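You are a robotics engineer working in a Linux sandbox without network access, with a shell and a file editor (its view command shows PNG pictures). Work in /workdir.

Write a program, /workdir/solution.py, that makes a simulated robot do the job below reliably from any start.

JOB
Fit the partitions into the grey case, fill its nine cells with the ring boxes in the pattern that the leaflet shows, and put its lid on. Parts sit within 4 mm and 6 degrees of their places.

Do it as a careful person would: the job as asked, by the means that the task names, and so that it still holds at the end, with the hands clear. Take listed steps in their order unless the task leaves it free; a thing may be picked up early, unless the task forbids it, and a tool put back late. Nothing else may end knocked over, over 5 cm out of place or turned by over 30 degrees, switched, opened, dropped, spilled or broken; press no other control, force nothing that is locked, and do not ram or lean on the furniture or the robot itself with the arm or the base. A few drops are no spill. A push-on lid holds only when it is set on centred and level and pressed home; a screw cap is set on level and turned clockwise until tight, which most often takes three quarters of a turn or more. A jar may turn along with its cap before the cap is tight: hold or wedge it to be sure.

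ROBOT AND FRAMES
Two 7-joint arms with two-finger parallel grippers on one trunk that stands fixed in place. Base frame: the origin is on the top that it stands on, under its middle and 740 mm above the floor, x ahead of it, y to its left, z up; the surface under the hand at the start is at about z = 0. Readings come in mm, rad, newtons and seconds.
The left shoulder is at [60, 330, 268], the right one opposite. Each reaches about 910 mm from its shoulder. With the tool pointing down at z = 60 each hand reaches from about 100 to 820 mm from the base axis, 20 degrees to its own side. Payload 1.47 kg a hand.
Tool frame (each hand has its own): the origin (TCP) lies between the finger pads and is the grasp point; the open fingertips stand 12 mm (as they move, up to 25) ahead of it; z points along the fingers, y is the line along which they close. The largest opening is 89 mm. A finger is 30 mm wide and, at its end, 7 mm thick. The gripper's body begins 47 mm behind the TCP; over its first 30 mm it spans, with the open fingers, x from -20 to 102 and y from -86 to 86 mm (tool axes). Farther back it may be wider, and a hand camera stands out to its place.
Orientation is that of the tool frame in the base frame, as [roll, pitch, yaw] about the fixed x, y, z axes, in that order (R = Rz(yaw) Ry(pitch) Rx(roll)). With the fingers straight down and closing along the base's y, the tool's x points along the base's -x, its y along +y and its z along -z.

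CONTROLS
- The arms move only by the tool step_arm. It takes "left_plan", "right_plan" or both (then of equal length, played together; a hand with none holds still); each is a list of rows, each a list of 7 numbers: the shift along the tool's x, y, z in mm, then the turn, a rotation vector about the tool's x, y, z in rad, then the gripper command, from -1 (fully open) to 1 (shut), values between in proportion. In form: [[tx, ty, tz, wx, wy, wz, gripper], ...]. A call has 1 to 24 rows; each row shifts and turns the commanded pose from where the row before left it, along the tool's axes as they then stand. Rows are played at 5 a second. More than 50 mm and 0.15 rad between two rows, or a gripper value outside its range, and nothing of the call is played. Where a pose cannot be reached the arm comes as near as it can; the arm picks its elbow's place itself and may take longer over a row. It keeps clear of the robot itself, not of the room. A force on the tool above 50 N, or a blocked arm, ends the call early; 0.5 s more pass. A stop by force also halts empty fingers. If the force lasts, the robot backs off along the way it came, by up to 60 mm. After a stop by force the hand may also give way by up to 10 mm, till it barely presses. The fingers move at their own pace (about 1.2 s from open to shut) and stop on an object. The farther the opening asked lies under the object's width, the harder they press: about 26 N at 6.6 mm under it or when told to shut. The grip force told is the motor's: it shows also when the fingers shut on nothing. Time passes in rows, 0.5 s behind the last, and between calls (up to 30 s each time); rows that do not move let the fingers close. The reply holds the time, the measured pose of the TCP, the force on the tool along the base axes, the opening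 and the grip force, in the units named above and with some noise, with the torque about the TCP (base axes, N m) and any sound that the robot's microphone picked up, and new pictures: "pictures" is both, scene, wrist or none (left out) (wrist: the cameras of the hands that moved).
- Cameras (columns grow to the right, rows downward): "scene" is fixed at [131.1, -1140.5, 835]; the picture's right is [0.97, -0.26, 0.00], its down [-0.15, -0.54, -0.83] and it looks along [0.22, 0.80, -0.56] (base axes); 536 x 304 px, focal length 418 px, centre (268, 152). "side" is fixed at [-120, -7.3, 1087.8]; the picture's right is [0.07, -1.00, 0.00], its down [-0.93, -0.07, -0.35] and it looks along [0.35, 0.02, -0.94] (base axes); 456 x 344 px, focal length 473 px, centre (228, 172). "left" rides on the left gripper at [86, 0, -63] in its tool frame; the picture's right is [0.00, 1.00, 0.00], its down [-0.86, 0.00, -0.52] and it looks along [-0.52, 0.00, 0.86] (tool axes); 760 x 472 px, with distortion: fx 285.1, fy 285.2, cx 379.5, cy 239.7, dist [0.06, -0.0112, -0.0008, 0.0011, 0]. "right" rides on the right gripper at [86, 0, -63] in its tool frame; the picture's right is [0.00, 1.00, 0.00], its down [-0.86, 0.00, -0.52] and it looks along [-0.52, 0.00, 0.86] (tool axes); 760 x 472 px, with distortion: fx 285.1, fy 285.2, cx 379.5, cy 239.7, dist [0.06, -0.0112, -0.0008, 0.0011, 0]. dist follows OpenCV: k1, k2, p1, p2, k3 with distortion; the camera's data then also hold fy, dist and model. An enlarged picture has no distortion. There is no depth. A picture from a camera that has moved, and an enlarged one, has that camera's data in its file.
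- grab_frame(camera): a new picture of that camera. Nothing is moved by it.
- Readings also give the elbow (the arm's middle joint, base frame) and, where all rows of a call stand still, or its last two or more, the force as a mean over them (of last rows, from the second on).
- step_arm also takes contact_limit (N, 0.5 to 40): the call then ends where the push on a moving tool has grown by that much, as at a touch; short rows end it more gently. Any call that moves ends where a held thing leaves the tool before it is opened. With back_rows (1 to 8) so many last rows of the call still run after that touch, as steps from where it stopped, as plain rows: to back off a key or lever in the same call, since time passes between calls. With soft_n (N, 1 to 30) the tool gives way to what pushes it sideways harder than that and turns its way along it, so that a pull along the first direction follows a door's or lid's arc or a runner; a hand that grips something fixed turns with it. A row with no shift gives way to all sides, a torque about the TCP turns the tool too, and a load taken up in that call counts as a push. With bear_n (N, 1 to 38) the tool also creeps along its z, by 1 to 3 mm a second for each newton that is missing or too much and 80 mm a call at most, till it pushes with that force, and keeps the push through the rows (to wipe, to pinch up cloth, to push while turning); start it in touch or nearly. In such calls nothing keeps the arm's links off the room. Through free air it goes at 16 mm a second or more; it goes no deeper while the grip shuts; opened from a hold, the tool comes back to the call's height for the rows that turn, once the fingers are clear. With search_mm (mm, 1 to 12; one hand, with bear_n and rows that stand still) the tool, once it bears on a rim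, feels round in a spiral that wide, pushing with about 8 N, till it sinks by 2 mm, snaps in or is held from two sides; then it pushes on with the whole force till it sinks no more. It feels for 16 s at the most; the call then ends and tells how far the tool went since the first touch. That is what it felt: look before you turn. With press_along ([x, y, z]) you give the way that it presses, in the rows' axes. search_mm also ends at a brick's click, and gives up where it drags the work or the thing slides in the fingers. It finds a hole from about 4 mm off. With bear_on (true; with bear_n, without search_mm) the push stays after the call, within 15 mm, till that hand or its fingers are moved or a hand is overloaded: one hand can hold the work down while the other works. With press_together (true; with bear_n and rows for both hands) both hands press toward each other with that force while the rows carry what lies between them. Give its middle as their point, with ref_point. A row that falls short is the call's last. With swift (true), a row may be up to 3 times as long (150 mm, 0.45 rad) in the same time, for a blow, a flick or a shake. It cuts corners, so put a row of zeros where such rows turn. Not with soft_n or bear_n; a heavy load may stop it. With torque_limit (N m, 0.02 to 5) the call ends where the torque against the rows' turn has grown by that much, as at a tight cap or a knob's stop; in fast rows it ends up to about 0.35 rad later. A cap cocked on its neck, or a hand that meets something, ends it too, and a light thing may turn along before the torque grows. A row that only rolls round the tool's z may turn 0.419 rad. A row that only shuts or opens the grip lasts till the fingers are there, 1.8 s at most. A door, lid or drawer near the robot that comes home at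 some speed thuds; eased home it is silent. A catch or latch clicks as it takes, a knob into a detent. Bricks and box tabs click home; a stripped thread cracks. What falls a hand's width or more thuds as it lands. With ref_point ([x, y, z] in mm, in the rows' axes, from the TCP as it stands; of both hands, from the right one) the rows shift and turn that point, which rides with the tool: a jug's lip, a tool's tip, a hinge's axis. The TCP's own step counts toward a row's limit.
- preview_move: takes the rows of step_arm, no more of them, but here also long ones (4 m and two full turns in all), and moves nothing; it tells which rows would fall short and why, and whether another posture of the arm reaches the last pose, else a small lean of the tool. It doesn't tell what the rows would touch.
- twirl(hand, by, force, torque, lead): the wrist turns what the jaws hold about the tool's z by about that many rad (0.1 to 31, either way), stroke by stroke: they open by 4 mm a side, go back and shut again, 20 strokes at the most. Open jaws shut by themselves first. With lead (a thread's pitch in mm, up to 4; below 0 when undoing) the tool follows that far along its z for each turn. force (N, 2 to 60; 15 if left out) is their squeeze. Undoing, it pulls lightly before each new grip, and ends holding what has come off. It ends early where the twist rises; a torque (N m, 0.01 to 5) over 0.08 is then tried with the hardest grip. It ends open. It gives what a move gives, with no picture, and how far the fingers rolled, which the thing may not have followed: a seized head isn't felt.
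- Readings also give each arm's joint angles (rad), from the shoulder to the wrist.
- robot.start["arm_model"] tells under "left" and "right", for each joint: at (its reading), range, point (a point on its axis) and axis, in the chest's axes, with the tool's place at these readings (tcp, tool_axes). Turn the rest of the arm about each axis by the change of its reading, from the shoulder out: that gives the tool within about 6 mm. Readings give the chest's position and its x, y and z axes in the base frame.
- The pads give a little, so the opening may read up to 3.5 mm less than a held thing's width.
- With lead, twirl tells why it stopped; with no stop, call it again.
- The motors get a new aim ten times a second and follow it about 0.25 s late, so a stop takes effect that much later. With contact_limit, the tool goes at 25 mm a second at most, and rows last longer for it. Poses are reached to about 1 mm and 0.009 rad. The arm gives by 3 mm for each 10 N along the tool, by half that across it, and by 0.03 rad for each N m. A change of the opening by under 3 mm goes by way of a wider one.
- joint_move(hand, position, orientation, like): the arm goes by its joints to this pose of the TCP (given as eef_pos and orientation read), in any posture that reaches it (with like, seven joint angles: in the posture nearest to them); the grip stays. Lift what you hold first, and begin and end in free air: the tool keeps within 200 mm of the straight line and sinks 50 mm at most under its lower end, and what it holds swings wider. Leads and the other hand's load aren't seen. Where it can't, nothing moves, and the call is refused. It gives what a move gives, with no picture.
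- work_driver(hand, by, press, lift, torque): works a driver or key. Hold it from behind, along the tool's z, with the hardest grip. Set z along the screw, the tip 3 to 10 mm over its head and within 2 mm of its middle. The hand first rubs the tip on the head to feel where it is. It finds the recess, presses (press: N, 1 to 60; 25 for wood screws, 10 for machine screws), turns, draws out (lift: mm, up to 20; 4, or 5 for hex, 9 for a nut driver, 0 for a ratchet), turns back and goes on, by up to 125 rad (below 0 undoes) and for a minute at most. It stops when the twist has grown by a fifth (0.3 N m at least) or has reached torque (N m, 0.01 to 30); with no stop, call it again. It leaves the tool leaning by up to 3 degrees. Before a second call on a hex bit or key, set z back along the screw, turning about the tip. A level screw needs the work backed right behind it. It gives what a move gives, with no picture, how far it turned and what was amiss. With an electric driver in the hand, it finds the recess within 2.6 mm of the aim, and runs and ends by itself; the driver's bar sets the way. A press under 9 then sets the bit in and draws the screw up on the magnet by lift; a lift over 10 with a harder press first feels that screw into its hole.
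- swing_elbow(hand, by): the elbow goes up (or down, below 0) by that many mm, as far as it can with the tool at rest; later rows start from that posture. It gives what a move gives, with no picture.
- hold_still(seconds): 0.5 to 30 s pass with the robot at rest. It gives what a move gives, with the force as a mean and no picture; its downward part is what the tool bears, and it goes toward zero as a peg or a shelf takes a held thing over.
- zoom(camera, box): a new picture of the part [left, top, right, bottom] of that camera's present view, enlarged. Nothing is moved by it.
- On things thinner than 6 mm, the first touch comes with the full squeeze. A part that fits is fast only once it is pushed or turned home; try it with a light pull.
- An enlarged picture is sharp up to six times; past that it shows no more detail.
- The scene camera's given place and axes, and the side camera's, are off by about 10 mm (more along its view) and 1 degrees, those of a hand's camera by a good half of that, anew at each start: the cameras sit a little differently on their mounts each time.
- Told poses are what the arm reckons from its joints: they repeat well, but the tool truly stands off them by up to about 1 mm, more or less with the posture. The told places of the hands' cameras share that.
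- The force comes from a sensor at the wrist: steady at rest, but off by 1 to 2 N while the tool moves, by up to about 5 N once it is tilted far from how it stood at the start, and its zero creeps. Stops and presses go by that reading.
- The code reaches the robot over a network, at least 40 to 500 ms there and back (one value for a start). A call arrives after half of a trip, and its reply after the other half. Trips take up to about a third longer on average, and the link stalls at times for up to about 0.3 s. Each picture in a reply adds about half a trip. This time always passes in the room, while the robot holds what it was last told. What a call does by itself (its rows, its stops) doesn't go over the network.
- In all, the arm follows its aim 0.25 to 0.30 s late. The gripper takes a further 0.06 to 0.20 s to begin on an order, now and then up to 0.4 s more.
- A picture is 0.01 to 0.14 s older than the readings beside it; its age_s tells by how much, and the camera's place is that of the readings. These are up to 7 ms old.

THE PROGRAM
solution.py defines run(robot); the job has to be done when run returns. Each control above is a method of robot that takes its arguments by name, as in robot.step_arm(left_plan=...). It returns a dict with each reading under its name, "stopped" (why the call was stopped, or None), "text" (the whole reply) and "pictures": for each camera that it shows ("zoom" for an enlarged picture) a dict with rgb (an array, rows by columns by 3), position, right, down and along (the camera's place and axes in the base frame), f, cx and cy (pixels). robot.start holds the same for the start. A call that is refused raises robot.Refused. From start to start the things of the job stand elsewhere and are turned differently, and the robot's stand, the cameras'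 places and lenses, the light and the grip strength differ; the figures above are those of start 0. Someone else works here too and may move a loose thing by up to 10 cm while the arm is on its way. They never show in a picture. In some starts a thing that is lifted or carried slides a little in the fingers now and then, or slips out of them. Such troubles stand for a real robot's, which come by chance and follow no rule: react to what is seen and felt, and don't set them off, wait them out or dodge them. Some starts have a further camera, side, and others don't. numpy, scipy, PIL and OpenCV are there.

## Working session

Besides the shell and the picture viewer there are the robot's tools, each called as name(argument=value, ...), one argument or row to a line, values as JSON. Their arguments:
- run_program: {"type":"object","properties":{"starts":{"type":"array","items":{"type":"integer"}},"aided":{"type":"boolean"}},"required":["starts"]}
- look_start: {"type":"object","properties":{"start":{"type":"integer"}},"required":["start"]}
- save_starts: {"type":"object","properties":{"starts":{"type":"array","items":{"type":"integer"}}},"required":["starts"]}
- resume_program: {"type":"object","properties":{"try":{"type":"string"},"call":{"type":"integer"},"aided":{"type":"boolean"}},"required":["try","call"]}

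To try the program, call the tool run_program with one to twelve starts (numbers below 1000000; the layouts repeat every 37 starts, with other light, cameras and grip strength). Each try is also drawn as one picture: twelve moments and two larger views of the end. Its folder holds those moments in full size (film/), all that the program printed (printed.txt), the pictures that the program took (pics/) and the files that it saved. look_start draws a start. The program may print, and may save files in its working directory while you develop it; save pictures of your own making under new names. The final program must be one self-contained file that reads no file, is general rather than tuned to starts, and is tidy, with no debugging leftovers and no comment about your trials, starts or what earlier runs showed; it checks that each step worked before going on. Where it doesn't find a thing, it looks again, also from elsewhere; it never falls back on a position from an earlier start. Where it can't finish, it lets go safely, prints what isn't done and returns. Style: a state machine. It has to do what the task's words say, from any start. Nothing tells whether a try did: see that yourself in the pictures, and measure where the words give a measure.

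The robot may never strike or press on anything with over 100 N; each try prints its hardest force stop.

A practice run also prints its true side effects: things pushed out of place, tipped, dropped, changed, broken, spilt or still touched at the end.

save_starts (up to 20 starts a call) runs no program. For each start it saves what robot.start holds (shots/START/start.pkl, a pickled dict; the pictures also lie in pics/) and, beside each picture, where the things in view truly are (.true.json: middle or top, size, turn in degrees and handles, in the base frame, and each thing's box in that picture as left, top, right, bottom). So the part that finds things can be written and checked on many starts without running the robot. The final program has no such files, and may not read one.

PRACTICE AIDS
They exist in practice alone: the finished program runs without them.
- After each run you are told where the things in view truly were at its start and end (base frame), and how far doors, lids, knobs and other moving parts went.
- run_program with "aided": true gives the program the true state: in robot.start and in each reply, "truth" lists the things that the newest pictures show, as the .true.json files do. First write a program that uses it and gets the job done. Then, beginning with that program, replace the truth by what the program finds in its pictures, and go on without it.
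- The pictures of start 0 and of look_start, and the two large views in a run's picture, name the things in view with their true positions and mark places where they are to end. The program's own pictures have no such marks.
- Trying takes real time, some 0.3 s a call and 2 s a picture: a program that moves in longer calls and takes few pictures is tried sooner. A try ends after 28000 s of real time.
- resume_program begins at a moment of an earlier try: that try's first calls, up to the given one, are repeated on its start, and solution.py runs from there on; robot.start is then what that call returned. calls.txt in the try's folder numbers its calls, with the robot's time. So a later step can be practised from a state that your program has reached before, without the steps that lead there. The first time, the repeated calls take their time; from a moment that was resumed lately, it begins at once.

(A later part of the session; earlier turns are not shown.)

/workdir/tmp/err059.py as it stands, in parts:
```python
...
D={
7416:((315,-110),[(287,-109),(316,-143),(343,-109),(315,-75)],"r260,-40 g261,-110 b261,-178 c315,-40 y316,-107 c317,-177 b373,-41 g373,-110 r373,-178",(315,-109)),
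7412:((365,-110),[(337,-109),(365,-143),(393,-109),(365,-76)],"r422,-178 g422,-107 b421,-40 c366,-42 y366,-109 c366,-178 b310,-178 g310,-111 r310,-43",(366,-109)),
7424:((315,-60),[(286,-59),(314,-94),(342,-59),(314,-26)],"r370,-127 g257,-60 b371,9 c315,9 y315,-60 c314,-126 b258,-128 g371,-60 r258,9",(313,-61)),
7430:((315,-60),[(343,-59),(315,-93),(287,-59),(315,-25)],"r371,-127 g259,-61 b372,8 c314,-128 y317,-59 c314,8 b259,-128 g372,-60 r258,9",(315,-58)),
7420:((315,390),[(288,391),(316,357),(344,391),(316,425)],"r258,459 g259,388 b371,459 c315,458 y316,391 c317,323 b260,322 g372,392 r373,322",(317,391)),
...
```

run_program(
  starts=[37015,37017,37018,37019,37021,37023,37025,37026,37027,37028,37031,37032],
)

```text
start 37015: the program ran to its end; ended at 668 s after 389 calls; force stops 0; side effects: none; picture: runs/060_start37015/film.png
truly, at the start (base frame, mm): long partition middle [229.0, -265.0, 17.0], turned -90.0 degrees; short partition middle [297.0, -265.0, 17.0], turned -90.0 degrees; long partition middle [263.0, -265.0, 17.0], turned -90.0 degrees; short partition middle [331.0, -265.0, 17.0], turned -90.0 degrees; red ring box middle [297.0, 287.0, 20.0], turned -67.0 degrees; green ring box middle [356.0, 387.0, 20.0], turned 173.0 degrees; blue ring box middle [83.0, -53.0, 20.0], turned -80.0 degrees; cream ring box middle [175.0, 59.0, 20.0], turned -60.0 degrees; yellow ring box middle [389.0, 313.0, 20.0], turned 108.0 degrees; cream ring box middle [262.0, 185.0, 20.0], turned 141.0 degrees; blue ring box middle [388.0, 222.0, 20.0], turned 164.0 degrees; green ring box middle [74.0, 123.0, 20.0], turned -123.0 degrees; red ring box middle [546.0, 354.0, 20.0], turned 32.0 degrees; window lid middle [569.0, -304.0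, 24.0], turned -57.0 degrees; case leaflet middle [622.0, 73.0, 133.0], turned -91.0 degrees; trade case middle [365.0, -10.0, 13.0], turned -90.0 degrees
truly, at the end (base frame, mm): long partition middle [337.0, -10.0, 14.0], turned -90.0 degrees; short partition middle [365.0, 24.0, 14.0], turned 0.0 degrees; long partition middle [393.0, -10.0, 14.0], turned -90.0 degrees; short partition middle [365.0, -45.0, 14.0], turned 0.0 degrees; red ring box middle [422.0, -79.0, 23.0], turned -90.0 degrees; green ring box middle [422.0, -11.0, 23.0], turned 90.0 degrees; blue ring box middle [310.0, -80.0, 23.0], turned -90.0 degrees; cream ring box middle [365.0, 57.0, 23.0], turned -90.0 degrees; yellow ring box middle [366.0, -11.0, 23.0], turned 90.0 degrees; cream ring box middle [366.0, -79.0, 23.0], turned 90.0 degrees; blue ring box middle [422.0, 57.0, 23.0], turned 90.0 degrees; green ring box middle [310.0, -12.0, 23.0], turned -90.0 degrees; red ring box middle [309.0, 58.0, 23.0], turned -90.0 degrees; window lid middle [366.0, -10.0, 41.0], turned -90.0 degrees
verify: the blue ring box does not sit right
verify: the blue ring box does not sit right
verify: the red ring box does not sit right
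verify: the red ring box does not sit right
verify: the green ring box does not sit right
The case is packed and its lid is on.

start 37017: the program ran to its end; ended at 495 s after 265 calls; force stops 0; side effects: none; picture: runs/060_start37017/film.png
truly, at the start (base frame, mm): long partition middle [229.0, -215.0, 17.0], turned -90.0 degrees; short partition middle [297.0, -215.0, 17.0], turned -90.0 degrees; long partition middle [263.0, -215.0, 17.0], turned -90.0 degrees; short partition middle [331.0, -215.0, 17.0], turned -90.0 degrees; red ring box middle [127.0, 85.0, 20.0], turned -31.0 degrees; green ring box middle [451.0, 385.0, 20.0], turned -47.0 degrees; blue ring box middle [486.0, 91.0, 20.0], turned 94.0 degrees; cream ring box middle [273.0, 268.0, 20.0], turned -149.0 degrees; yellow ring box middle [488.0, 510.0, 20.0], turned -33.0 degrees; cream ring box middle [358.0, 310.0, 20.0], turned -56.0 degrees; blue ring box middle [290.0, 404.0, 20.0], turned -74.0 degrees; green ring box middle [462.0, 221.0, 20.0], turned -161.0 degrees; red ring box middle [152.0, 227.0, 20.0], turned 84.0 degrees; window lid middle [515.0, -254.0, 24.0], turned 74.0 degrees; case leaflet middle [626.0, 152.0, 133.0], turned -92.0 degrees; trade case middle [365.0, 40.0, 13.0], turned -90.0 degrees
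truly, at the end (base frame, mm): long partition middle [393.0, 40.0, 14.0], turned -90.0 degrees; short partition middle [364.0, 74.0, 14.0], turned 0.0 degrees; long partition middle [337.0, 40.0, 14.0], turned -90.0 degrees; short partition middle [365.0, 5.0, 14.0], turned 0.0 degrees; red ring box middle [421.0, -30.0, 23.0], turned -90.0 degrees; green ring box middle [308.0, 38.0, 23.0], turned -90.0 degrees; blue ring box middle [421.0, 106.0, 23.0], turned 90.0 degrees; cream ring box middle [367.0, 107.0, 23.0], turned -90.0 degrees; yellow ring box middle [365.0, 39.0, 23.0], turned -90.0 degrees; cream ring box middle [366.0, -28.0, 23.0], turned -90.0 degrees; blue ring box middle [309.0, -29.0, 23.0], turned -90.0 degrees; green ring box middle [422.0, 39.0, 23.0], turned -90.0 degrees; red ring box middle [310.0, 108.0, 23.0], turned 90.0 degrees; window lid middle [365.0, 39.0, 41.0], turned 90.0 degrees
The case is packed and its lid is on.

start 37018: the program ran to its end; ended at 500 s after 287 calls; force stops 0; side effects: none; picture: runs/060_start37018/film.png
truly, at the start (base frame, mm): long partition middle [229.0, -315.0, 17.0], turned -90.0 degrees; short partition middle [297.0, -315.0, 17.0], turned -90.0 degrees; long partition middle [263.0, -315.0, 17.0], turned -90.0 degrees; short partition middle [331.0, -315.0, 17.0], turned -90.0 degrees; red ring box middle [271.0, 192.0, 20.0], turned 115.0 degrees; green ring box middle [509.0, 272.0, 20.0], turned -42.0 degrees; blue ring box middle [214.0, -47.0, 20.0], turned 40.0 degrees; cream ring box middle [241.0, 346.0, 20.0], turned -3.0 degrees; yellow ring box middle [354.0, 267.0, 20.0], turned -12.0 degrees; cream ring box middle [345.0, 333.0, 20.0], turned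 -167.0 degrees; blue ring box middle [394.0, 121.0, 20.0], turned -39.0 degrees; green ring box middle [241.0, 111.0, 20.0], turned 76.0 degrees; red ring box middle [78.0, 118.0, 20.0], turned -134.0 degrees; window lid middle [486.0, -365.0, 24.0], turned 20.0 degrees; case leaflet middle [592.0, -5.0, 133.0], turned -95.0 degrees; trade case middle [365.0, -60.0, 13.0], turned -90.0 degrees
truly, at the end (base frame, mm): long partition middle [337.0, -59.0, 14.0], turned -90.0 degrees; short partition middle [365.0, -25.0, 14.0], turned 0.0 degrees; long partition middle [393.0, -59.0, 14.0], turned -90.0 degrees; short partition middle [365.0, -93.0, 14.0], turned 0.0 degrees; red ring box middle [309.0, 8.0, 23.0], turned 90.0 degrees; green ring box middle [421.0, -60.0, 23.0], turned -90.0 degrees; blue ring box middle [310.0, -128.0, 23.0], turned 90.0 degrees; cream ring box middle [366.0, 10.0, 23.0], turned -90.0 degrees; yellow ring box middle [366.0, -58.0, 23.0], turned -90.0 degrees; cream ring box middle [366.0, -127.0, 23.0], turned 90.0 degrees; blue ring box middle [422.0, 8.0, 23.0], turned -90.0 degrees; green ring box middle [310.0, -61.0, 23.0], turned 90.0 degrees; red ring box middle [423.0, -129.0, 23.0], turned 90.0 degrees; window lid middle [366.0, -58.0, 41.0], turned 90.0 degrees
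reach: the red ring box is no longer between the fingers
approach: the red ring box is not where it was
The case is packed and its lid is on.

start 37019: the program ran to its end; ended at 831 s after 395 calls; force stops 0; side effects: none; picture: runs/060_start37019/film.png
truly, at the start (base frame, mm): long partition middle [229.0, -315.0, 17.0], turned -90.0 degrees; short partition middle [297.0, -315.0, 17.0], turned -90.0 degrees; long partition middle [263.0, -315.0, 17.0], turned -90.0 degrees; short partition middle [331.0, -315.0, 17.0], turned -90.0 degrees; red ring box middle [206.0, 288.0, 20.0], turned -146.0 degrees; green ring box middle [266.0, 140.0, 20.0], turned 173.0 degrees; blue ring box middle [172.0, -202.0, 20.0], turned -44.0 degrees; cream ring box middle [177.0, 142.0, 20.0], turned -41.0 degrees; yellow ring box middle [371.0, 176.0, 20.0], turned 166.0 degrees; cream ring box middle [225.0, 394.0, 20.0], turned 139.0 degrees; blue ring box middle [226.0, 3.0, 20.0], turned -80.0 degrees; green ring box middle [489.0, -29.0, 20.0], turned -82.0 degrees; red ring box middle [330.0, 407.0, 20.0], turned 35.0 degrees; window lid middle [587.0, -382.0, 24.0], turned -171.0 degrees; trade case middle [365.0, -60.0, 13.0], turned -90.0 degrees; case leaflet middle [624.0, 20.0, 133.0], turned -90.0 degrees
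truly, at the end (base frame, mm): long partition middle [337.0, -61.0, 14.0], turned -90.0 degrees; short partition middle [365.0, -27.0, 14.0], turned 0.0 degrees; long partition middle [393.0, -61.0, 14.0], turned -90.0 degrees; short partition middle [365.0, -95.0, 14.0], turned 0.0 degrees; red ring box middle [310.0, 7.0, 23.0], turned -90.0 degrees; green ring box middle [422.0, -62.0, 23.0], turned 90.0 degrees; blue ring box middle [309.0, -129.0, 23.0], turned -90.0 degrees; cream ring box middle [366.0, 8.0, 23.0], turned -90.0 degrees; yellow ring box middle [366.0, -61.0, 23.0], turned 90.0 degrees; cream ring box middle [365.0, -128.0, 23.0], turned -90.0 degrees; blue ring box middle [422.0, 6.0, 23.0], turned -90.0 degrees; green ring box middle [308.0, -60.0, 23.0], turned -90.0 degrees; red ring box middle [422.0, -130.0, 23.0], turned -90.0 degrees; window lid middle [366.0, -60.0, 41.0], turned -90.0 degrees
grasp: the long partition is not between the fingers
verify: the green ring box does not sit right
grasp: the lid is not between the fingers
reach: the lid is no longer between the fingers
approach: the lid is not where it was
The case is packed and its lid is on.

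start 37021: the program ran to its end; ended at 549 s after 283 calls; force stops 0; side effects: none; picture: runs/060_start37021/film.png
truly, at the start (base frame, mm): long partition middle [179.0, -265.0, 17.0], turned -90.0 degrees; short partition middle [247.0, -265.0, 17.0], turned -90.0 degrees; long partition middle [213.0, -265.0, 17.0], turned -90.0 degrees; short partition middle [281.0, -265.0, 17.0], turned -90.0 degrees; red ring box middle [145.0, -25.0, 20.0], turned 164.0 degrees; green ring box middle [242.0, 423.0, 20.0], turned -22.0 degrees; blue ring box middle [140.0, 118.0, 20.0], turned -70.0 degrees; cream ring box middle [353.0, 449.0, 20.0], turned 177.0 degrees; yellow ring box middle [400.0, 177.0, 20.0], turned -38.0 degrees; cream ring box middle [380.0, 301.0, 20.0], turned -60.0 degrees; blue ring box middle [295.0, 193.0, 20.0], turned 6.0 degrees; green ring box middle [226.0, 241.0, 20.0], turned -99.0 degrees; red ring box middle [224.0, 340.0, 20.0], turned 103.0 degrees; window lid middle [515.0, -326.0, 24.0], turned 158.0 degrees; case leaflet middle [574.0, 53.0, 133.0], turned -90.0 degrees; trade case middle [315.0, -10.0, 13.0], turned -90.0 degrees
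truly, at the end (base frame, mm): long partition middle [287.0, -10.0, 14.0], turned -90.0 degrees; short partition middle [315.0, -43.0, 14.0], turned 0.0 degrees; long partition middle [343.0, -10.0, 14.0], turned -90.0 degrees; short partition middle [314.0, 24.0, 14.0], turned 0.0 degrees; red ring box middle [373.0, -78.0, 23.0], turned 90.0 degrees; green ring box middle [260.0, -12.0, 23.0], turned -90.0 degrees; blue ring box middle [259.0, -76.0, 23.0], turned -90.0 degrees; cream ring box middle [316.0, -78.0, 23.0], turned 90.0 degrees; yellow ring box middle [317.0, -10.0, 23.0], turned -90.0 degrees; cream ring box middle [314.0, 58.0, 23.0], turned -90.0 degrees; blue ring box middle [372.0, 58.0, 23.0], turned -90.0 degrees; green ring box middle [372.0, -10.0, 23.0], turned -90.0 degrees; red ring box middle [261.0, 60.0, 23.0], turned 90.0 degrees; window lid middle [315.0, -10.0, 41.0], turned -90.0 degrees
reach: the green ring box is no longer between the fingers
approach: the green ring box is not where it was
The case is packed and its lid is on.

start 37023: the program ran to its end; ended at 533 s after 297 calls; force stops 0; side effects: none; picture: runs/060_start37023/film.png
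truly, at the start (base frame, mm): long partition middle [229.0, -215.0, 17.0], turned -90.0 degrees; short partition middle [297.0, -215.0, 17.0], turned -90.0 degrees; long partition middle [263.0, -215.0, 17.0], turned -90.0 degrees; short partition middle [331.0, -215.0, 17.0], turned -90.0 degrees; red ring box middle [56.0, 125.0, 20.0], turned -127.0 degrees; green ring box middle [460.0, 346.0, 20.0], turned 175.0 degrees; blue ring box middle [346.0, 388.0, 20.0], turned 53.0 degrees; cream ring box middle [265.0, 279.0, 20.0], turned -107.0 degrees; yellow ring box middle [211.0, 43.0, 20.0], turned 70.0 degrees; cream ring box middle [400.0, 268.0, 20.0], turned 79.0 degrees; blue ring box middle [512.0, 417.0, 20.0], turned -155.0 degrees; green ring box middle [377.0, 188.0, 20.0], turned 31.0 degrees; red ring box middle [186.0, 443.0, 20.0], turned -37.0 degrees; window lid middle [539.0, -252.0, 24.0], turned 69.0 degrees; trade case middle [365.0, 40.0, 13.0], turned -90.0 degrees; case leaflet middle [624.0, 120.0, 133.0], turned -90.0 degrees
truly, at the end (base frame, mm): long partition middle [336.0, 39.0, 14.0], turned -90.0 degrees; short partition middle [365.0, 73.0, 14.0], turned 0.0 degrees; long partition middle [392.0, 39.0, 14.0], turned -90.0 degrees; short partition middle [364.0, 5.0, 14.0], turned 0.0 degrees; red ring box middle [421.0, -30.0, 23.0], turned -90.0 degrees; green ring box middle [308.0, 38.0, 23.0], turned 90.0 degrees; blue ring box middle [308.0, -31.0, 23.0], turned -90.0 degrees; cream ring box middle [366.0, 108.0, 23.0], turned -90.0 degrees; yellow ring box middle [366.0, 41.0, 23.0], turned 90.0 degrees; cream ring box middle [364.0, -29.0, 23.0], turned 90.0 degrees; blue ring box middle [422.0, 108.0, 23.0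], turned 90.0 degrees; green ring box middle [422.0, 40.0, 23.0], turned 90.0 degrees; red ring box middle [310.0, 106.0, 23.0], turned -90.0 degrees; window lid middle [366.0, 39.0, 41.0], turned 90.0 degrees
The case is packed and its lid is on.

start 37025: the program ran to its end; ended at 422 s after 249 calls; force stops 0; side effects: none; picture: runs/060_start37025/film.png
truly, at the start (base frame, mm): long partition middle [229.0, -315.0, 17.0], turned -90.0 degrees; short partition middle [297.0, -315.0, 17.0], turned -90.0 degrees; long partition middle [263.0, -315.0, 17.0], turned -90.0 degrees; short partition middle [331.0, -315.0, 17.0], turned -90.0 degrees; red ring box middle [484.0, 379.0, 20.0], turned -78.0 degrees; green ring box middle [327.0, 351.0, 20.0], turned 15.0 degrees; blue ring box middle [150.0, -83.0, 20.0], turned 142.0 degrees; cream ring box middle [228.0, 174.0, 20.0], turned -20.0 degrees; yellow ring box middle [352.0, 265.0, 20.0], turned -11.0 degrees; cream ring box middle [456.0, 238.0, 20.0], turned 36.0 degrees; blue ring box middle [315.0, 156.0, 20.0], turned 36.0 degrees; green ring box middle [432.0, 124.0, 20.0], turned 136.0 degrees; red ring box middle [233.0, 352.0, 20.0], turned 127.0 degrees; window lid middle [516.0, -365.0, 24.0], turned -6.0 degrees; trade case middle [365.0, -60.0, 13.0], turned -90.0 degrees; case leaflet middle [624.0, 20.0, 133.0], turned -90.0 degrees
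truly, at the end (base frame, mm): long partition middle [337.0, -61.0, 14.0], turned -90.0 degrees; short partition middle [364.0, -26.0, 14.0], turned 0.0 degrees; long partition middle [393.0, -60.0, 14.0], turned -90.0 degrees; short partition middle [364.0, -94.0, 14.0], turned 0.0 degrees; red ring box middle [421.0, -129.0, 23.0], turned -90.0 degrees; green ring box middle [309.0, -61.0, 23.0], turned -90.0 degrees; blue ring box middle [422.0, 8.0, 23.0], turned 90.0 degrees; cream ring box middle [366.0, -127.0, 23.0], turned -90.0 degrees; yellow ring box middle [365.0, -59.0, 23.0], turned -90.0 degrees; cream ring box middle [365.0, 8.0, 23.0], turned 90.0 degrees; blue ring box middle [309.0, -129.0, 23.0], turned -90.0 degrees; green ring box middle [422.0, -61.0, 23.0], turned 90.0 degrees; red ring box middle [308.0, 7.0, 23.0], turned 90.0 degrees; window lid middle [364.0, -62.0, 41.0], turned 90.0 degrees
The case is packed and its lid is on.

start 37026: the program ran to its end; ended at 562 s after 345 calls; force stops 0; side effects: none; picture: runs/060_start37026/film.png
truly, at the start (base frame, mm): long partition middle [229.0, -315.0, 17.0], turned -90.0 degrees; short partition middle [297.0, -315.0, 17.0], turned -90.0 degrees; long partition middle [263.0, -315.0, 17.0], turned -90.0 degrees; short partition middle [331.0, -315.0, 17.0], turned -90.0 degrees; red ring box middle [470.0, 104.0, 20.0], turned -97.0 degrees; green ring box middle [310.0, 130.0, 20.0], turned 98.0 degrees; blue ring box middle [170.0, -146.0, 20.0], turned -48.0 degrees; cream ring box middle [213.0, 305.0, 20.0], turned -173.0 degrees; yellow ring box middle [109.0, 132.0, 20.0], turned -73.0 degrees; cream ring box middle [516.0, 328.0, 20.0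], turned 58.0 degrees; blue ring box middle [388.0, 250.0, 20.0], turned 3.0 degrees; green ring box middle [248.0, 202.0, 20.0], turned 174.0 degrees; red ring box middle [191.0, 67.0, 20.0], turned 122.0 degrees; window lid middle [525.0, -377.0, 24.0], turned -170.0 degrees; trade case middle [365.0, -60.0, 13.0], turned -90.0 degrees; case leaflet middle [627.0, 22.0, 133.0], turned -89.0 degrees
truly, at the end (base frame, mm): long partition middle [338.0, -60.0, 14.0], turned -90.0 degrees; short partition middle [365.0, -26.0, 14.0], turned 0.0 degrees; long partition middle [394.0, -60.0, 14.0], turned -90.0 degrees; short partition middle [366.0, -94.0, 14.0], turned 0.0 degrees; red ring box middle [423.0, -129.0, 23.0], turned -90.0 degrees; green ring box middle [424.0, -60.0, 23.0], turned 90.0 degrees; blue ring box middle [310.0, -130.0, 23.0], turned -90.0 degrees; cream ring box middle [368.0, -127.0, 23.0], turned 90.0 degrees; yellow ring box middle [367.0, -60.0, 23.0], turned -90.0 degrees; cream ring box middle [368.0, 8.0, 23.0], turned 90.0 degrees; blue ring box middle [421.0, 10.0, 23.0], turned -90.0 degrees; green ring box middle [311.0, -61.0, 23.0], turned 90.0 degrees; red ring box middle [312.0, 7.0, 23.0], turned 90.0 degrees; window lid middle [367.0, -59.0, 41.0], turned -90.0 degrees
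verify: the green ring box does not sit right
reach: the blue ring box is no longer between the fingers
approach: the blue ring box is not where it was
The case is packed and its lid is on.

start 37027: the program ran to its end; ended at 541 s after 310 calls; force stops 0; side effects: none; picture: runs/060_start37027/film.png
truly, at the start (base frame, mm): long partition middle [229.0, -315.0, 17.0], turned -90.0 degrees; short partition middle [297.0, -315.0, 17.0], turned -90.0 degrees; long partition middle [263.0, -315.0, 17.0], turned -90.0 degrees; short partition middle [331.0, -315.0, 17.0], turned -90.0 degrees; red ring box middle [520.0, 288.0, 20.0], turned 43.0 degrees; green ring box middle [393.0, 127.0, 20.0], turned 14.0 degrees; blue ring box middle [489.0, 11.0, 20.0], turned 96.0 degrees; cream ring box middle [279.0, 334.0, 20.0], turned 44.0 degrees; yellow ring box middle [157.0, -78.0, 20.0], turned 136.0 degrees; cream ring box middle [445.0, 261.0, 20.0], turned 79.0 degrees; blue ring box middle [369.0, 198.0, 20.0], turned 20.0 degrees; green ring box middle [270.0, 123.0, 20.0], turned 39.0 degrees; red ring box middle [219.0, 26.0, 20.0], turned 63.0 degrees; window lid middle [542.0, -382.0, 24.0], turned -168.0 degrees; case leaflet middle [624.0, 20.0, 133.0], turned -90.0 degrees; trade case middle [365.0, -60.0, 13.0], turned -90.0 degrees
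truly, at the end (base frame, mm): long partition middle [337.0, -61.0, 14.0], turned -90.0 degrees; short partition middle [365.0, -27.0, 14.0], turned 0.0 degrees; long partition middle [393.0, -61.0, 14.0], turned -90.0 degrees; short partition middle [365.0, -95.0, 14.0], turned 0.0 degrees; red ring box middle [309.0, 7.0, 23.0], turned 90.0 degrees; green ring box middle [422.0, -61.0, 23.0], turned 90.0 degrees; blue ring box middle [310.0, -130.0, 23.0], turned 90.0 degrees; cream ring box middle [366.0, -128.0, 23.0], turned -90.0 degrees; yellow ring box middle [366.0, -62.0, 23.0], turned 90.0 degrees; cream ring box middle [366.0, 7.0, 23.0], turned 90.0 degrees; blue ring box middle [422.0, 6.0, 23.0], turned -90.0 degrees; green ring box middle [310.0, -62.0, 23.0], turned 90.0 degrees; red ring box middle [423.0, -130.0, 23.0], turned 90.0 degrees; window lid middle [366.0, -61.0, 41.0], turned -90.0 degrees
carry: stopped (right hand): the held thing left the tool; the commanded pose is now the measured one
reach: the red ring box is no longer between the fingers
approach: the red ring box is not where it was
The case is packed and its lid is on.

start 37028: the program ran to its end; ended at 590 s after 323 calls; force stops 0; side effects: none; picture: runs/060_start37028/film.png
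truly, at the start (base frame, mm): long partition middle [229.0, -265.0, 17.0], turned -90.0 degrees; short partition middle [297.0, -265.0, 17.0], turned -90.0 degrees; long partition middle [263.0, -265.0, 17.0], turned -90.0 degrees; short partition middle [331.0, -265.0, 17.0], turned -90.0 degrees; red ring box middle [150.0, 185.0, 20.0], turned -179.0 degrees; green ring box middle [365.0, 325.0, 20.0], turned 173.0 degrees; blue ring box middle [184.0, -21.0, 20.0], turned 24.0 degrees; cream ring box middle [455.0, 273.0, 20.0], turned 43.0 degrees; yellow ring box middle [186.0, 75.0, 20.0], turned 37.0 degrees; cream ring box middle [556.0, 403.0, 20.0], turned -69.0 degrees; blue ring box middle [343.0, 409.0, 20.0], turned -70.0 degrees; green ring box middle [250.0, 398.0, 20.0], turned 160.0 degrees; red ring box middle [354.0, 159.0, 20.0], turned 128.0 degrees; window lid middle [519.0, -298.0, 24.0], turned -39.0 degrees; trade case middle [365.0, -10.0, 13.0], turned -90.0 degrees; case leaflet middle [617.0, 124.0, 133.0], turned -89.0 degrees
truly, at the end (base frame, mm): long partition middle [337.0, -9.0, 14.0], turned -90.0 degrees; short partition middle [365.0, 25.0, 14.0], turned 0.0 degrees; long partition middle [393.0, -9.0, 14.0], turned -90.0 degrees; short partition middle [365.0, -43.0, 14.0], turned 0.0 degrees; red ring box middle [311.0, 59.0, 23.0], turned 90.0 degrees; green ring box middle [422.0, -10.0, 23.0], turned 90.0 degrees; blue ring box middle [422.0, 59.0, 23.0], turned 90.0 degrees; cream ring box middle [366.0, 60.0, 23.0], turned 90.0 degrees; yellow ring box middle [366.0, -10.0, 23.0], turned 90.0 degrees; cream ring box middle [366.0, -76.0, 23.0], turned -90.0 degrees; blue ring box middle [310.0, -78.0, 23.0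], turned -90.0 degrees; green ring box middle [310.0, -10.0, 23.0], turned 90.0 degrees; red ring box middle [423.0, -79.0, 23.0], turned 90.0 degrees; window lid middle [364.0, -10.0, 41.0], turned 90.0 degrees
reach: the red ring box is no longer between the fingers
approach: the red ring box is not where it was
carry: stopped (right hand): the held thing left the tool; the commanded pose is now the measured one
approach: the red ring box or its neighbour stands otherwise than was thought
The case is packed and its lid is on.

start 37031: the program ran to its end; ended at 527 s after 267 calls; force stops 0; side effects: none; picture: runs/060_start37031/film.png
truly, at the start (base frame, mm): long partition middle [229.0, -315.0, 17.0], turned -90.0 degrees; short partition middle [297.0, -315.0, 17.0], turned -90.0 degrees; long partition middle [263.0, -315.0, 17.0], turned -90.0 degrees; short partition middle [331.0, -315.0, 17.0], turned -90.0 degrees; red ring box middle [455.0, 214.0, 20.0], turned 87.0 degrees; green ring box middle [198.0, 128.0, 20.0], turned 162.0 degrees; blue ring box middle [207.0, 265.0, 20.0], turned -63.0 degrees; cream ring box middle [107.0, -18.0, 20.0], turned -163.0 degrees; yellow ring box middle [275.0, 143.0, 20.0], turned 98.0 degrees; cream ring box middle [378.0, 135.0, 20.0], turned 22.0 degrees; blue ring box middle [548.0, 312.0, 20.0], turned 109.0 degrees; green ring box middle [217.0, -101.0, 20.0], turned -159.0 degrees; red ring box middle [384.0, 251.0, 20.0], turned -48.0 degrees; window lid middle [505.0, -326.0, 24.0], turned 163.0 degrees; trade case middle [365.0, -60.0, 13.0], turned -90.0 degrees; case leaflet middle [612.0, 32.0, 133.0], turned -93.0 degrees
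truly, at the end (base frame, mm): long partition middle [337.0, -61.0, 14.0], turned -90.0 degrees; short partition middle [364.0, -27.0, 14.0], turned 0.0 degrees; long partition middle [392.0, -61.0, 14.0], turned -90.0 degrees; short partition middle [365.0, -95.0, 14.0], turned 0.0 degrees; red ring box middle [422.0, -129.0, 23.0], turned 90.0 degrees; green ring box middle [310.0, -58.0, 23.0], turned -90.0 degrees; blue ring box middle [309.0, -129.0, 23.0], turned -90.0 degrees; cream ring box middle [366.0, -129.0, 23.0], turned -90.0 degrees; yellow ring box middle [365.0, -62.0, 23.0], turned 90.0 degrees; cream ring box middle [366.0, 7.0, 23.0], turned 90.0 degrees; blue ring box middle [422.0, 7.0, 23.0], turned 90.0 degrees; green ring box middle [422.0, -61.0, 23.0], turned -90.0 degrees; red ring box middle [308.0, 7.0, 23.0], turned -90.0 degrees; window lid middle [366.0, -61.0, 41.0], turned -90.0 degrees
The case is packed and its lid is on.

start 37032: the program ran to its end; ended at 544 s after 328 calls; force stops 0; side effects: none; picture: runs/060_start37032/film.png
truly, at the start (base frame, mm): long partition middle [179.0, -265.0, 17.0], turned -90.0 degrees; short partition middle [247.0, -265.0, 17.0], turned -90.0 degrees; long partition middle [213.0, -265.0, 17.0], turned -90.0 degrees; short partition middle [281.0, -265.0, 17.0], turned -90.0 degrees; red ring box middle [190.0, 233.0, 20.0], turned -5.0 degrees; green ring box middle [483.0, 352.0, 20.0], turned -81.0 degrees; blue ring box middle [120.0, 77.0, 20.0], turned 155.0 degrees; cream ring box middle [207.0, 312.0, 20.0], turned -28.0 degrees; yellow ring box middle [388.0, 182.0, 20.0], turned 39.0 degrees; cream ring box middle [328.0, 271.0, 20.0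], turned 26.0 degrees; blue ring box middle [89.0, -85.0, 20.0], turned 65.0 degrees; green ring box middle [169.0, -118.0, 20.0], turned -71.0 degrees; red ring box middle [360.0, 419.0, 20.0], turned -151.0 degrees; window lid middle [447.0, -301.0, 24.0], turned -21.0 degrees; case leaflet middle [563.0, 73.0, 133.0], turned -90.0 degrees; trade case middle [315.0, -10.0, 13.0], turned -90.0 degrees
truly, at the end (base frame, mm): long partition middle [287.0, -10.0, 14.0], turned -90.0 degrees; short partition middle [315.0, -44.0, 14.0], turned 0.0 degrees; long partition middle [343.0, -10.0, 14.0], turned -90.0 degrees; short partition middle [315.0, 24.0, 14.0], turned 0.0 degrees; red ring box middle [258.0, 59.0, 23.0], turned -90.0 degrees; green ring box middle [372.0, -10.0, 23.0], turned -90.0 degrees; blue ring box middle [260.0, -77.0, 23.0], turned 90.0 degrees; cream ring box middle [316.0, -77.0, 23.0], turned -90.0 degrees; yellow ring box middle [315.0, -11.0, 23.0], turned 90.0 degrees; cream ring box middle [316.0, 57.0, 23.0], turned -90.0 degrees; blue ring box middle [372.0, 58.0, 23.0], turned 90.0 degrees; green ring box middle [260.0, -10.0, 23.0], turned -90.0 degrees; red ring box middle [370.0, -78.0, 23.0], turned 90.0 degrees; window lid middle [315.0, -11.0, 41.0], turned 90.0 degrees
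carry: stopped (right hand): the held thing left the tool; the commanded pose is now the measured one
The case is packed and its lid is on.
```

```bash
cd /workdir && cat > tmp/err060.py <<'E'
import numpy as np, re
exec(open('tmp/err059.py').read().split("for s,")[0])
D.update({
37015:((365,-10),[(337,-10),(365,24),(393,-10),(365,-45)],"r422,-79 g422,-11 b310,-80 c365,57 y366,-11 c366,-79 b422,57 g310,-12 r309,58",(366,-10)),
37017:((365,40),[(393,40),(364,74),(337,40),(365,5)],"r421,-30 g308,38 b421,106 c367,107 y365,39 c366,-28 b309,-29 g422,39 r310,108",(365,39)),
37018:((365,-60),[(337,-59),(365,-25),(393,-59),(365,-93)],"r309,8 g421,-60 b310,-128 c366,10 y366,-58 c366,-127 b422,8 g310,-61 r423,-129",(366,-58)),
37019:((365,-60),[(337,-61),(365,-27),(393,-61),(365,-95)],"r310,7 g422,-62 b309,-129 c366,8 y366,-61 c365,-128 b422,6 g308,-60 r422,-130",(366,-60)),
37021:((315,-10),[(287,-10),(315,-43),(343,-10),(314,24)],"r373,-78 g260,-12 b259,-76 c316,-78 y317,-10 c314,58 b372,58 g372,-10 r261,60",(315,-10)),
37023:((365,40),[(336,39),(365,73),(392,39),(364,5)],"r421,-30 g308,38 b308,-31 c366,108 y366,41 c364,-29 b422,108 g422,40 r310,106",(366,39)),
37025:((365,-60),[(337,-61),(364,-26),(393,-60),(364,-94)],"r421,-129 g309,-61 b422,8 c366,-127 y365,-59 c365,8 b309,-129 g422,-61 r308,7",(364,-62)),
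37026:((365,-60),[(338,-60),(365,-26),(394,-60),(366,-94)],"r423,-129 g424,-60 b310,-130 c368,-127 y367,-60 c368,8 b421,10 g311,-61 r312,7",(367,-59)),
37027:((365,-60),[(337,-61),(365,-27),(393,-61),(365,-95)],"r309,7 g422,-61 b310,-130 c366,-128 y366,-62 c366,7 b422,6 g310,-62 r423,-130",(366,-61)),
37028:((365,-10),[(337,-9),(365,25),(393,-9),(365,-43)],"r311,59 g422,-10 b422,59 c366,60 y366,-10 c366,-76 b310,-78 g310,-10 r423,-79",(364,-10)),
37031:((365,-60),[(337,-61),(364,-27),(392,-61),(365,-95)],"r422,-129 g310,-58 b309,-129 c366,-129 y365,-62 c366,7 b422,7 g422,-61 r308,7",(366,-61)),
37032:((315,-10),[(287,-10),(315,-44),(343,-10),(315,24)],"r258,59 g372,-10 b260,-77 c316,-77 y315,-11 c316,57 b372,58 g260,-10 r370,-78",(315,-11))})
allv={}
for s,(c0,parts,boxes,lid) in D.items():
    c=np.mean(parts,0)
    out=[]
    for k,cc in enumerate((c,np.array(c0,float))):
        grid={};errs=[]
        for b in boxes.split():
            p=np.array(eval(b[1:]),float)-cc
            ij=np.round(p/[56,68]); errs.append(np.linalg.norm(p-ij*[56,68])); grid[tuple(ij)]=b[0]
            if k==0: allv.setdefault(b[0],[]).append(p-ij*[56,68]); allv.setdefault(tuple(ij+0),[]).append(p-ij*[56,68])
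        out.append((max(errs),np.linalg.norm(lid-cc)))
    pat="/".join("".join(grid[(i,j)] for j in (1,0,-1)) for i in (1,0,-1))
    if s>30000: print(s,"box max %.1f lid %.1f | vs nominal box %.1f lid %.1f"%(*out[0],*out[1]),pat)
for k,v in allv.items(): print(k if isinstance(k,str) else tuple(map(int,k)),np.mean(v,0).round(2),np.std(v,0).round(2))
E
python tmp/err060.py
```

```text
37015 box max 2.0 lid 1.0 | vs nominal box 2.2 lid 1.0 bgr/cyc/rgb
37017 box max 2.4 lid 0.8 | vs nominal box 2.2 lid 1.0 bgr/cyc/rgb
37018 box max 2.8 lid 1.4 | vs nominal box 2.2 lid 2.2 bgr/cyc/rgb
37019 box max 1.4 lid 1.4 | vs nominal box 2.2 lid 1.0 bgr/cyc/rgb
37021 box max 2.9 lid 0.4 | vs nominal box 2.8 lid 0.0 bgr/cyc/rgb
37023 box max 2.7 lid 1.8 | vs nominal box 3.2 lid 1.4 bgr/cyc/rgb
37025 box max 2.0 lid 1.8 | vs nominal box 1.4 lid 2.2 bgr/cyc/rgb
37026 box max 2.5 lid 1.6 | vs nominal box 3.2 lid 2.2 bgr/cyc/rgb
37027 box max 2.2 lid 1.0 | vs nominal box 2.8 lid 1.4 bgr/cyc/rgb
37028 box max 2.8 lid 1.4 | vs nominal box 2.2 lid 1.0 bgr/cyc/rgb
37031 box max 3.4 lid 1.5 | vs nominal box 2.2 lid 1.4 bgr/cyc/rgb
37032 box max 1.4 lid 1.0 | vs nominal box 1.4 lid 1.0 bgr/cyc/rgb
r [ 0.59 -0.45] [1.05 0.79]
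(-1, 1) [ 0.45 -0.09] [1.08 0.78]
g [ 0.74 -0.49] [0.84 1.24]
(-1, 0) [ 0.45 -0.51] [0.9  1.51]
b [ 0.78 -0.39] [0.82 0.96]
(-1, -1) [ 0.7  -0.59] [0.82 0.99]
c [0.72 0.18] [0.99 0.76]
(0, 1) [0.7  0.07] [1.04 0.69]
y [ 0.78 -0.05] [0.74 0.89]
(0, 0) [ 0.78 -0.05] [0.74 0.89]
(0, -1) [0.74 0.28] [0.93 0.81]
(1, 1) [ 0.86 -0.18] [0.81 0.88]
(1, 0) [ 1.03 -0.47] [0.65 0.89]
(1, -1) [ 0.74 -0.8 ] [0.99 0.62]
```

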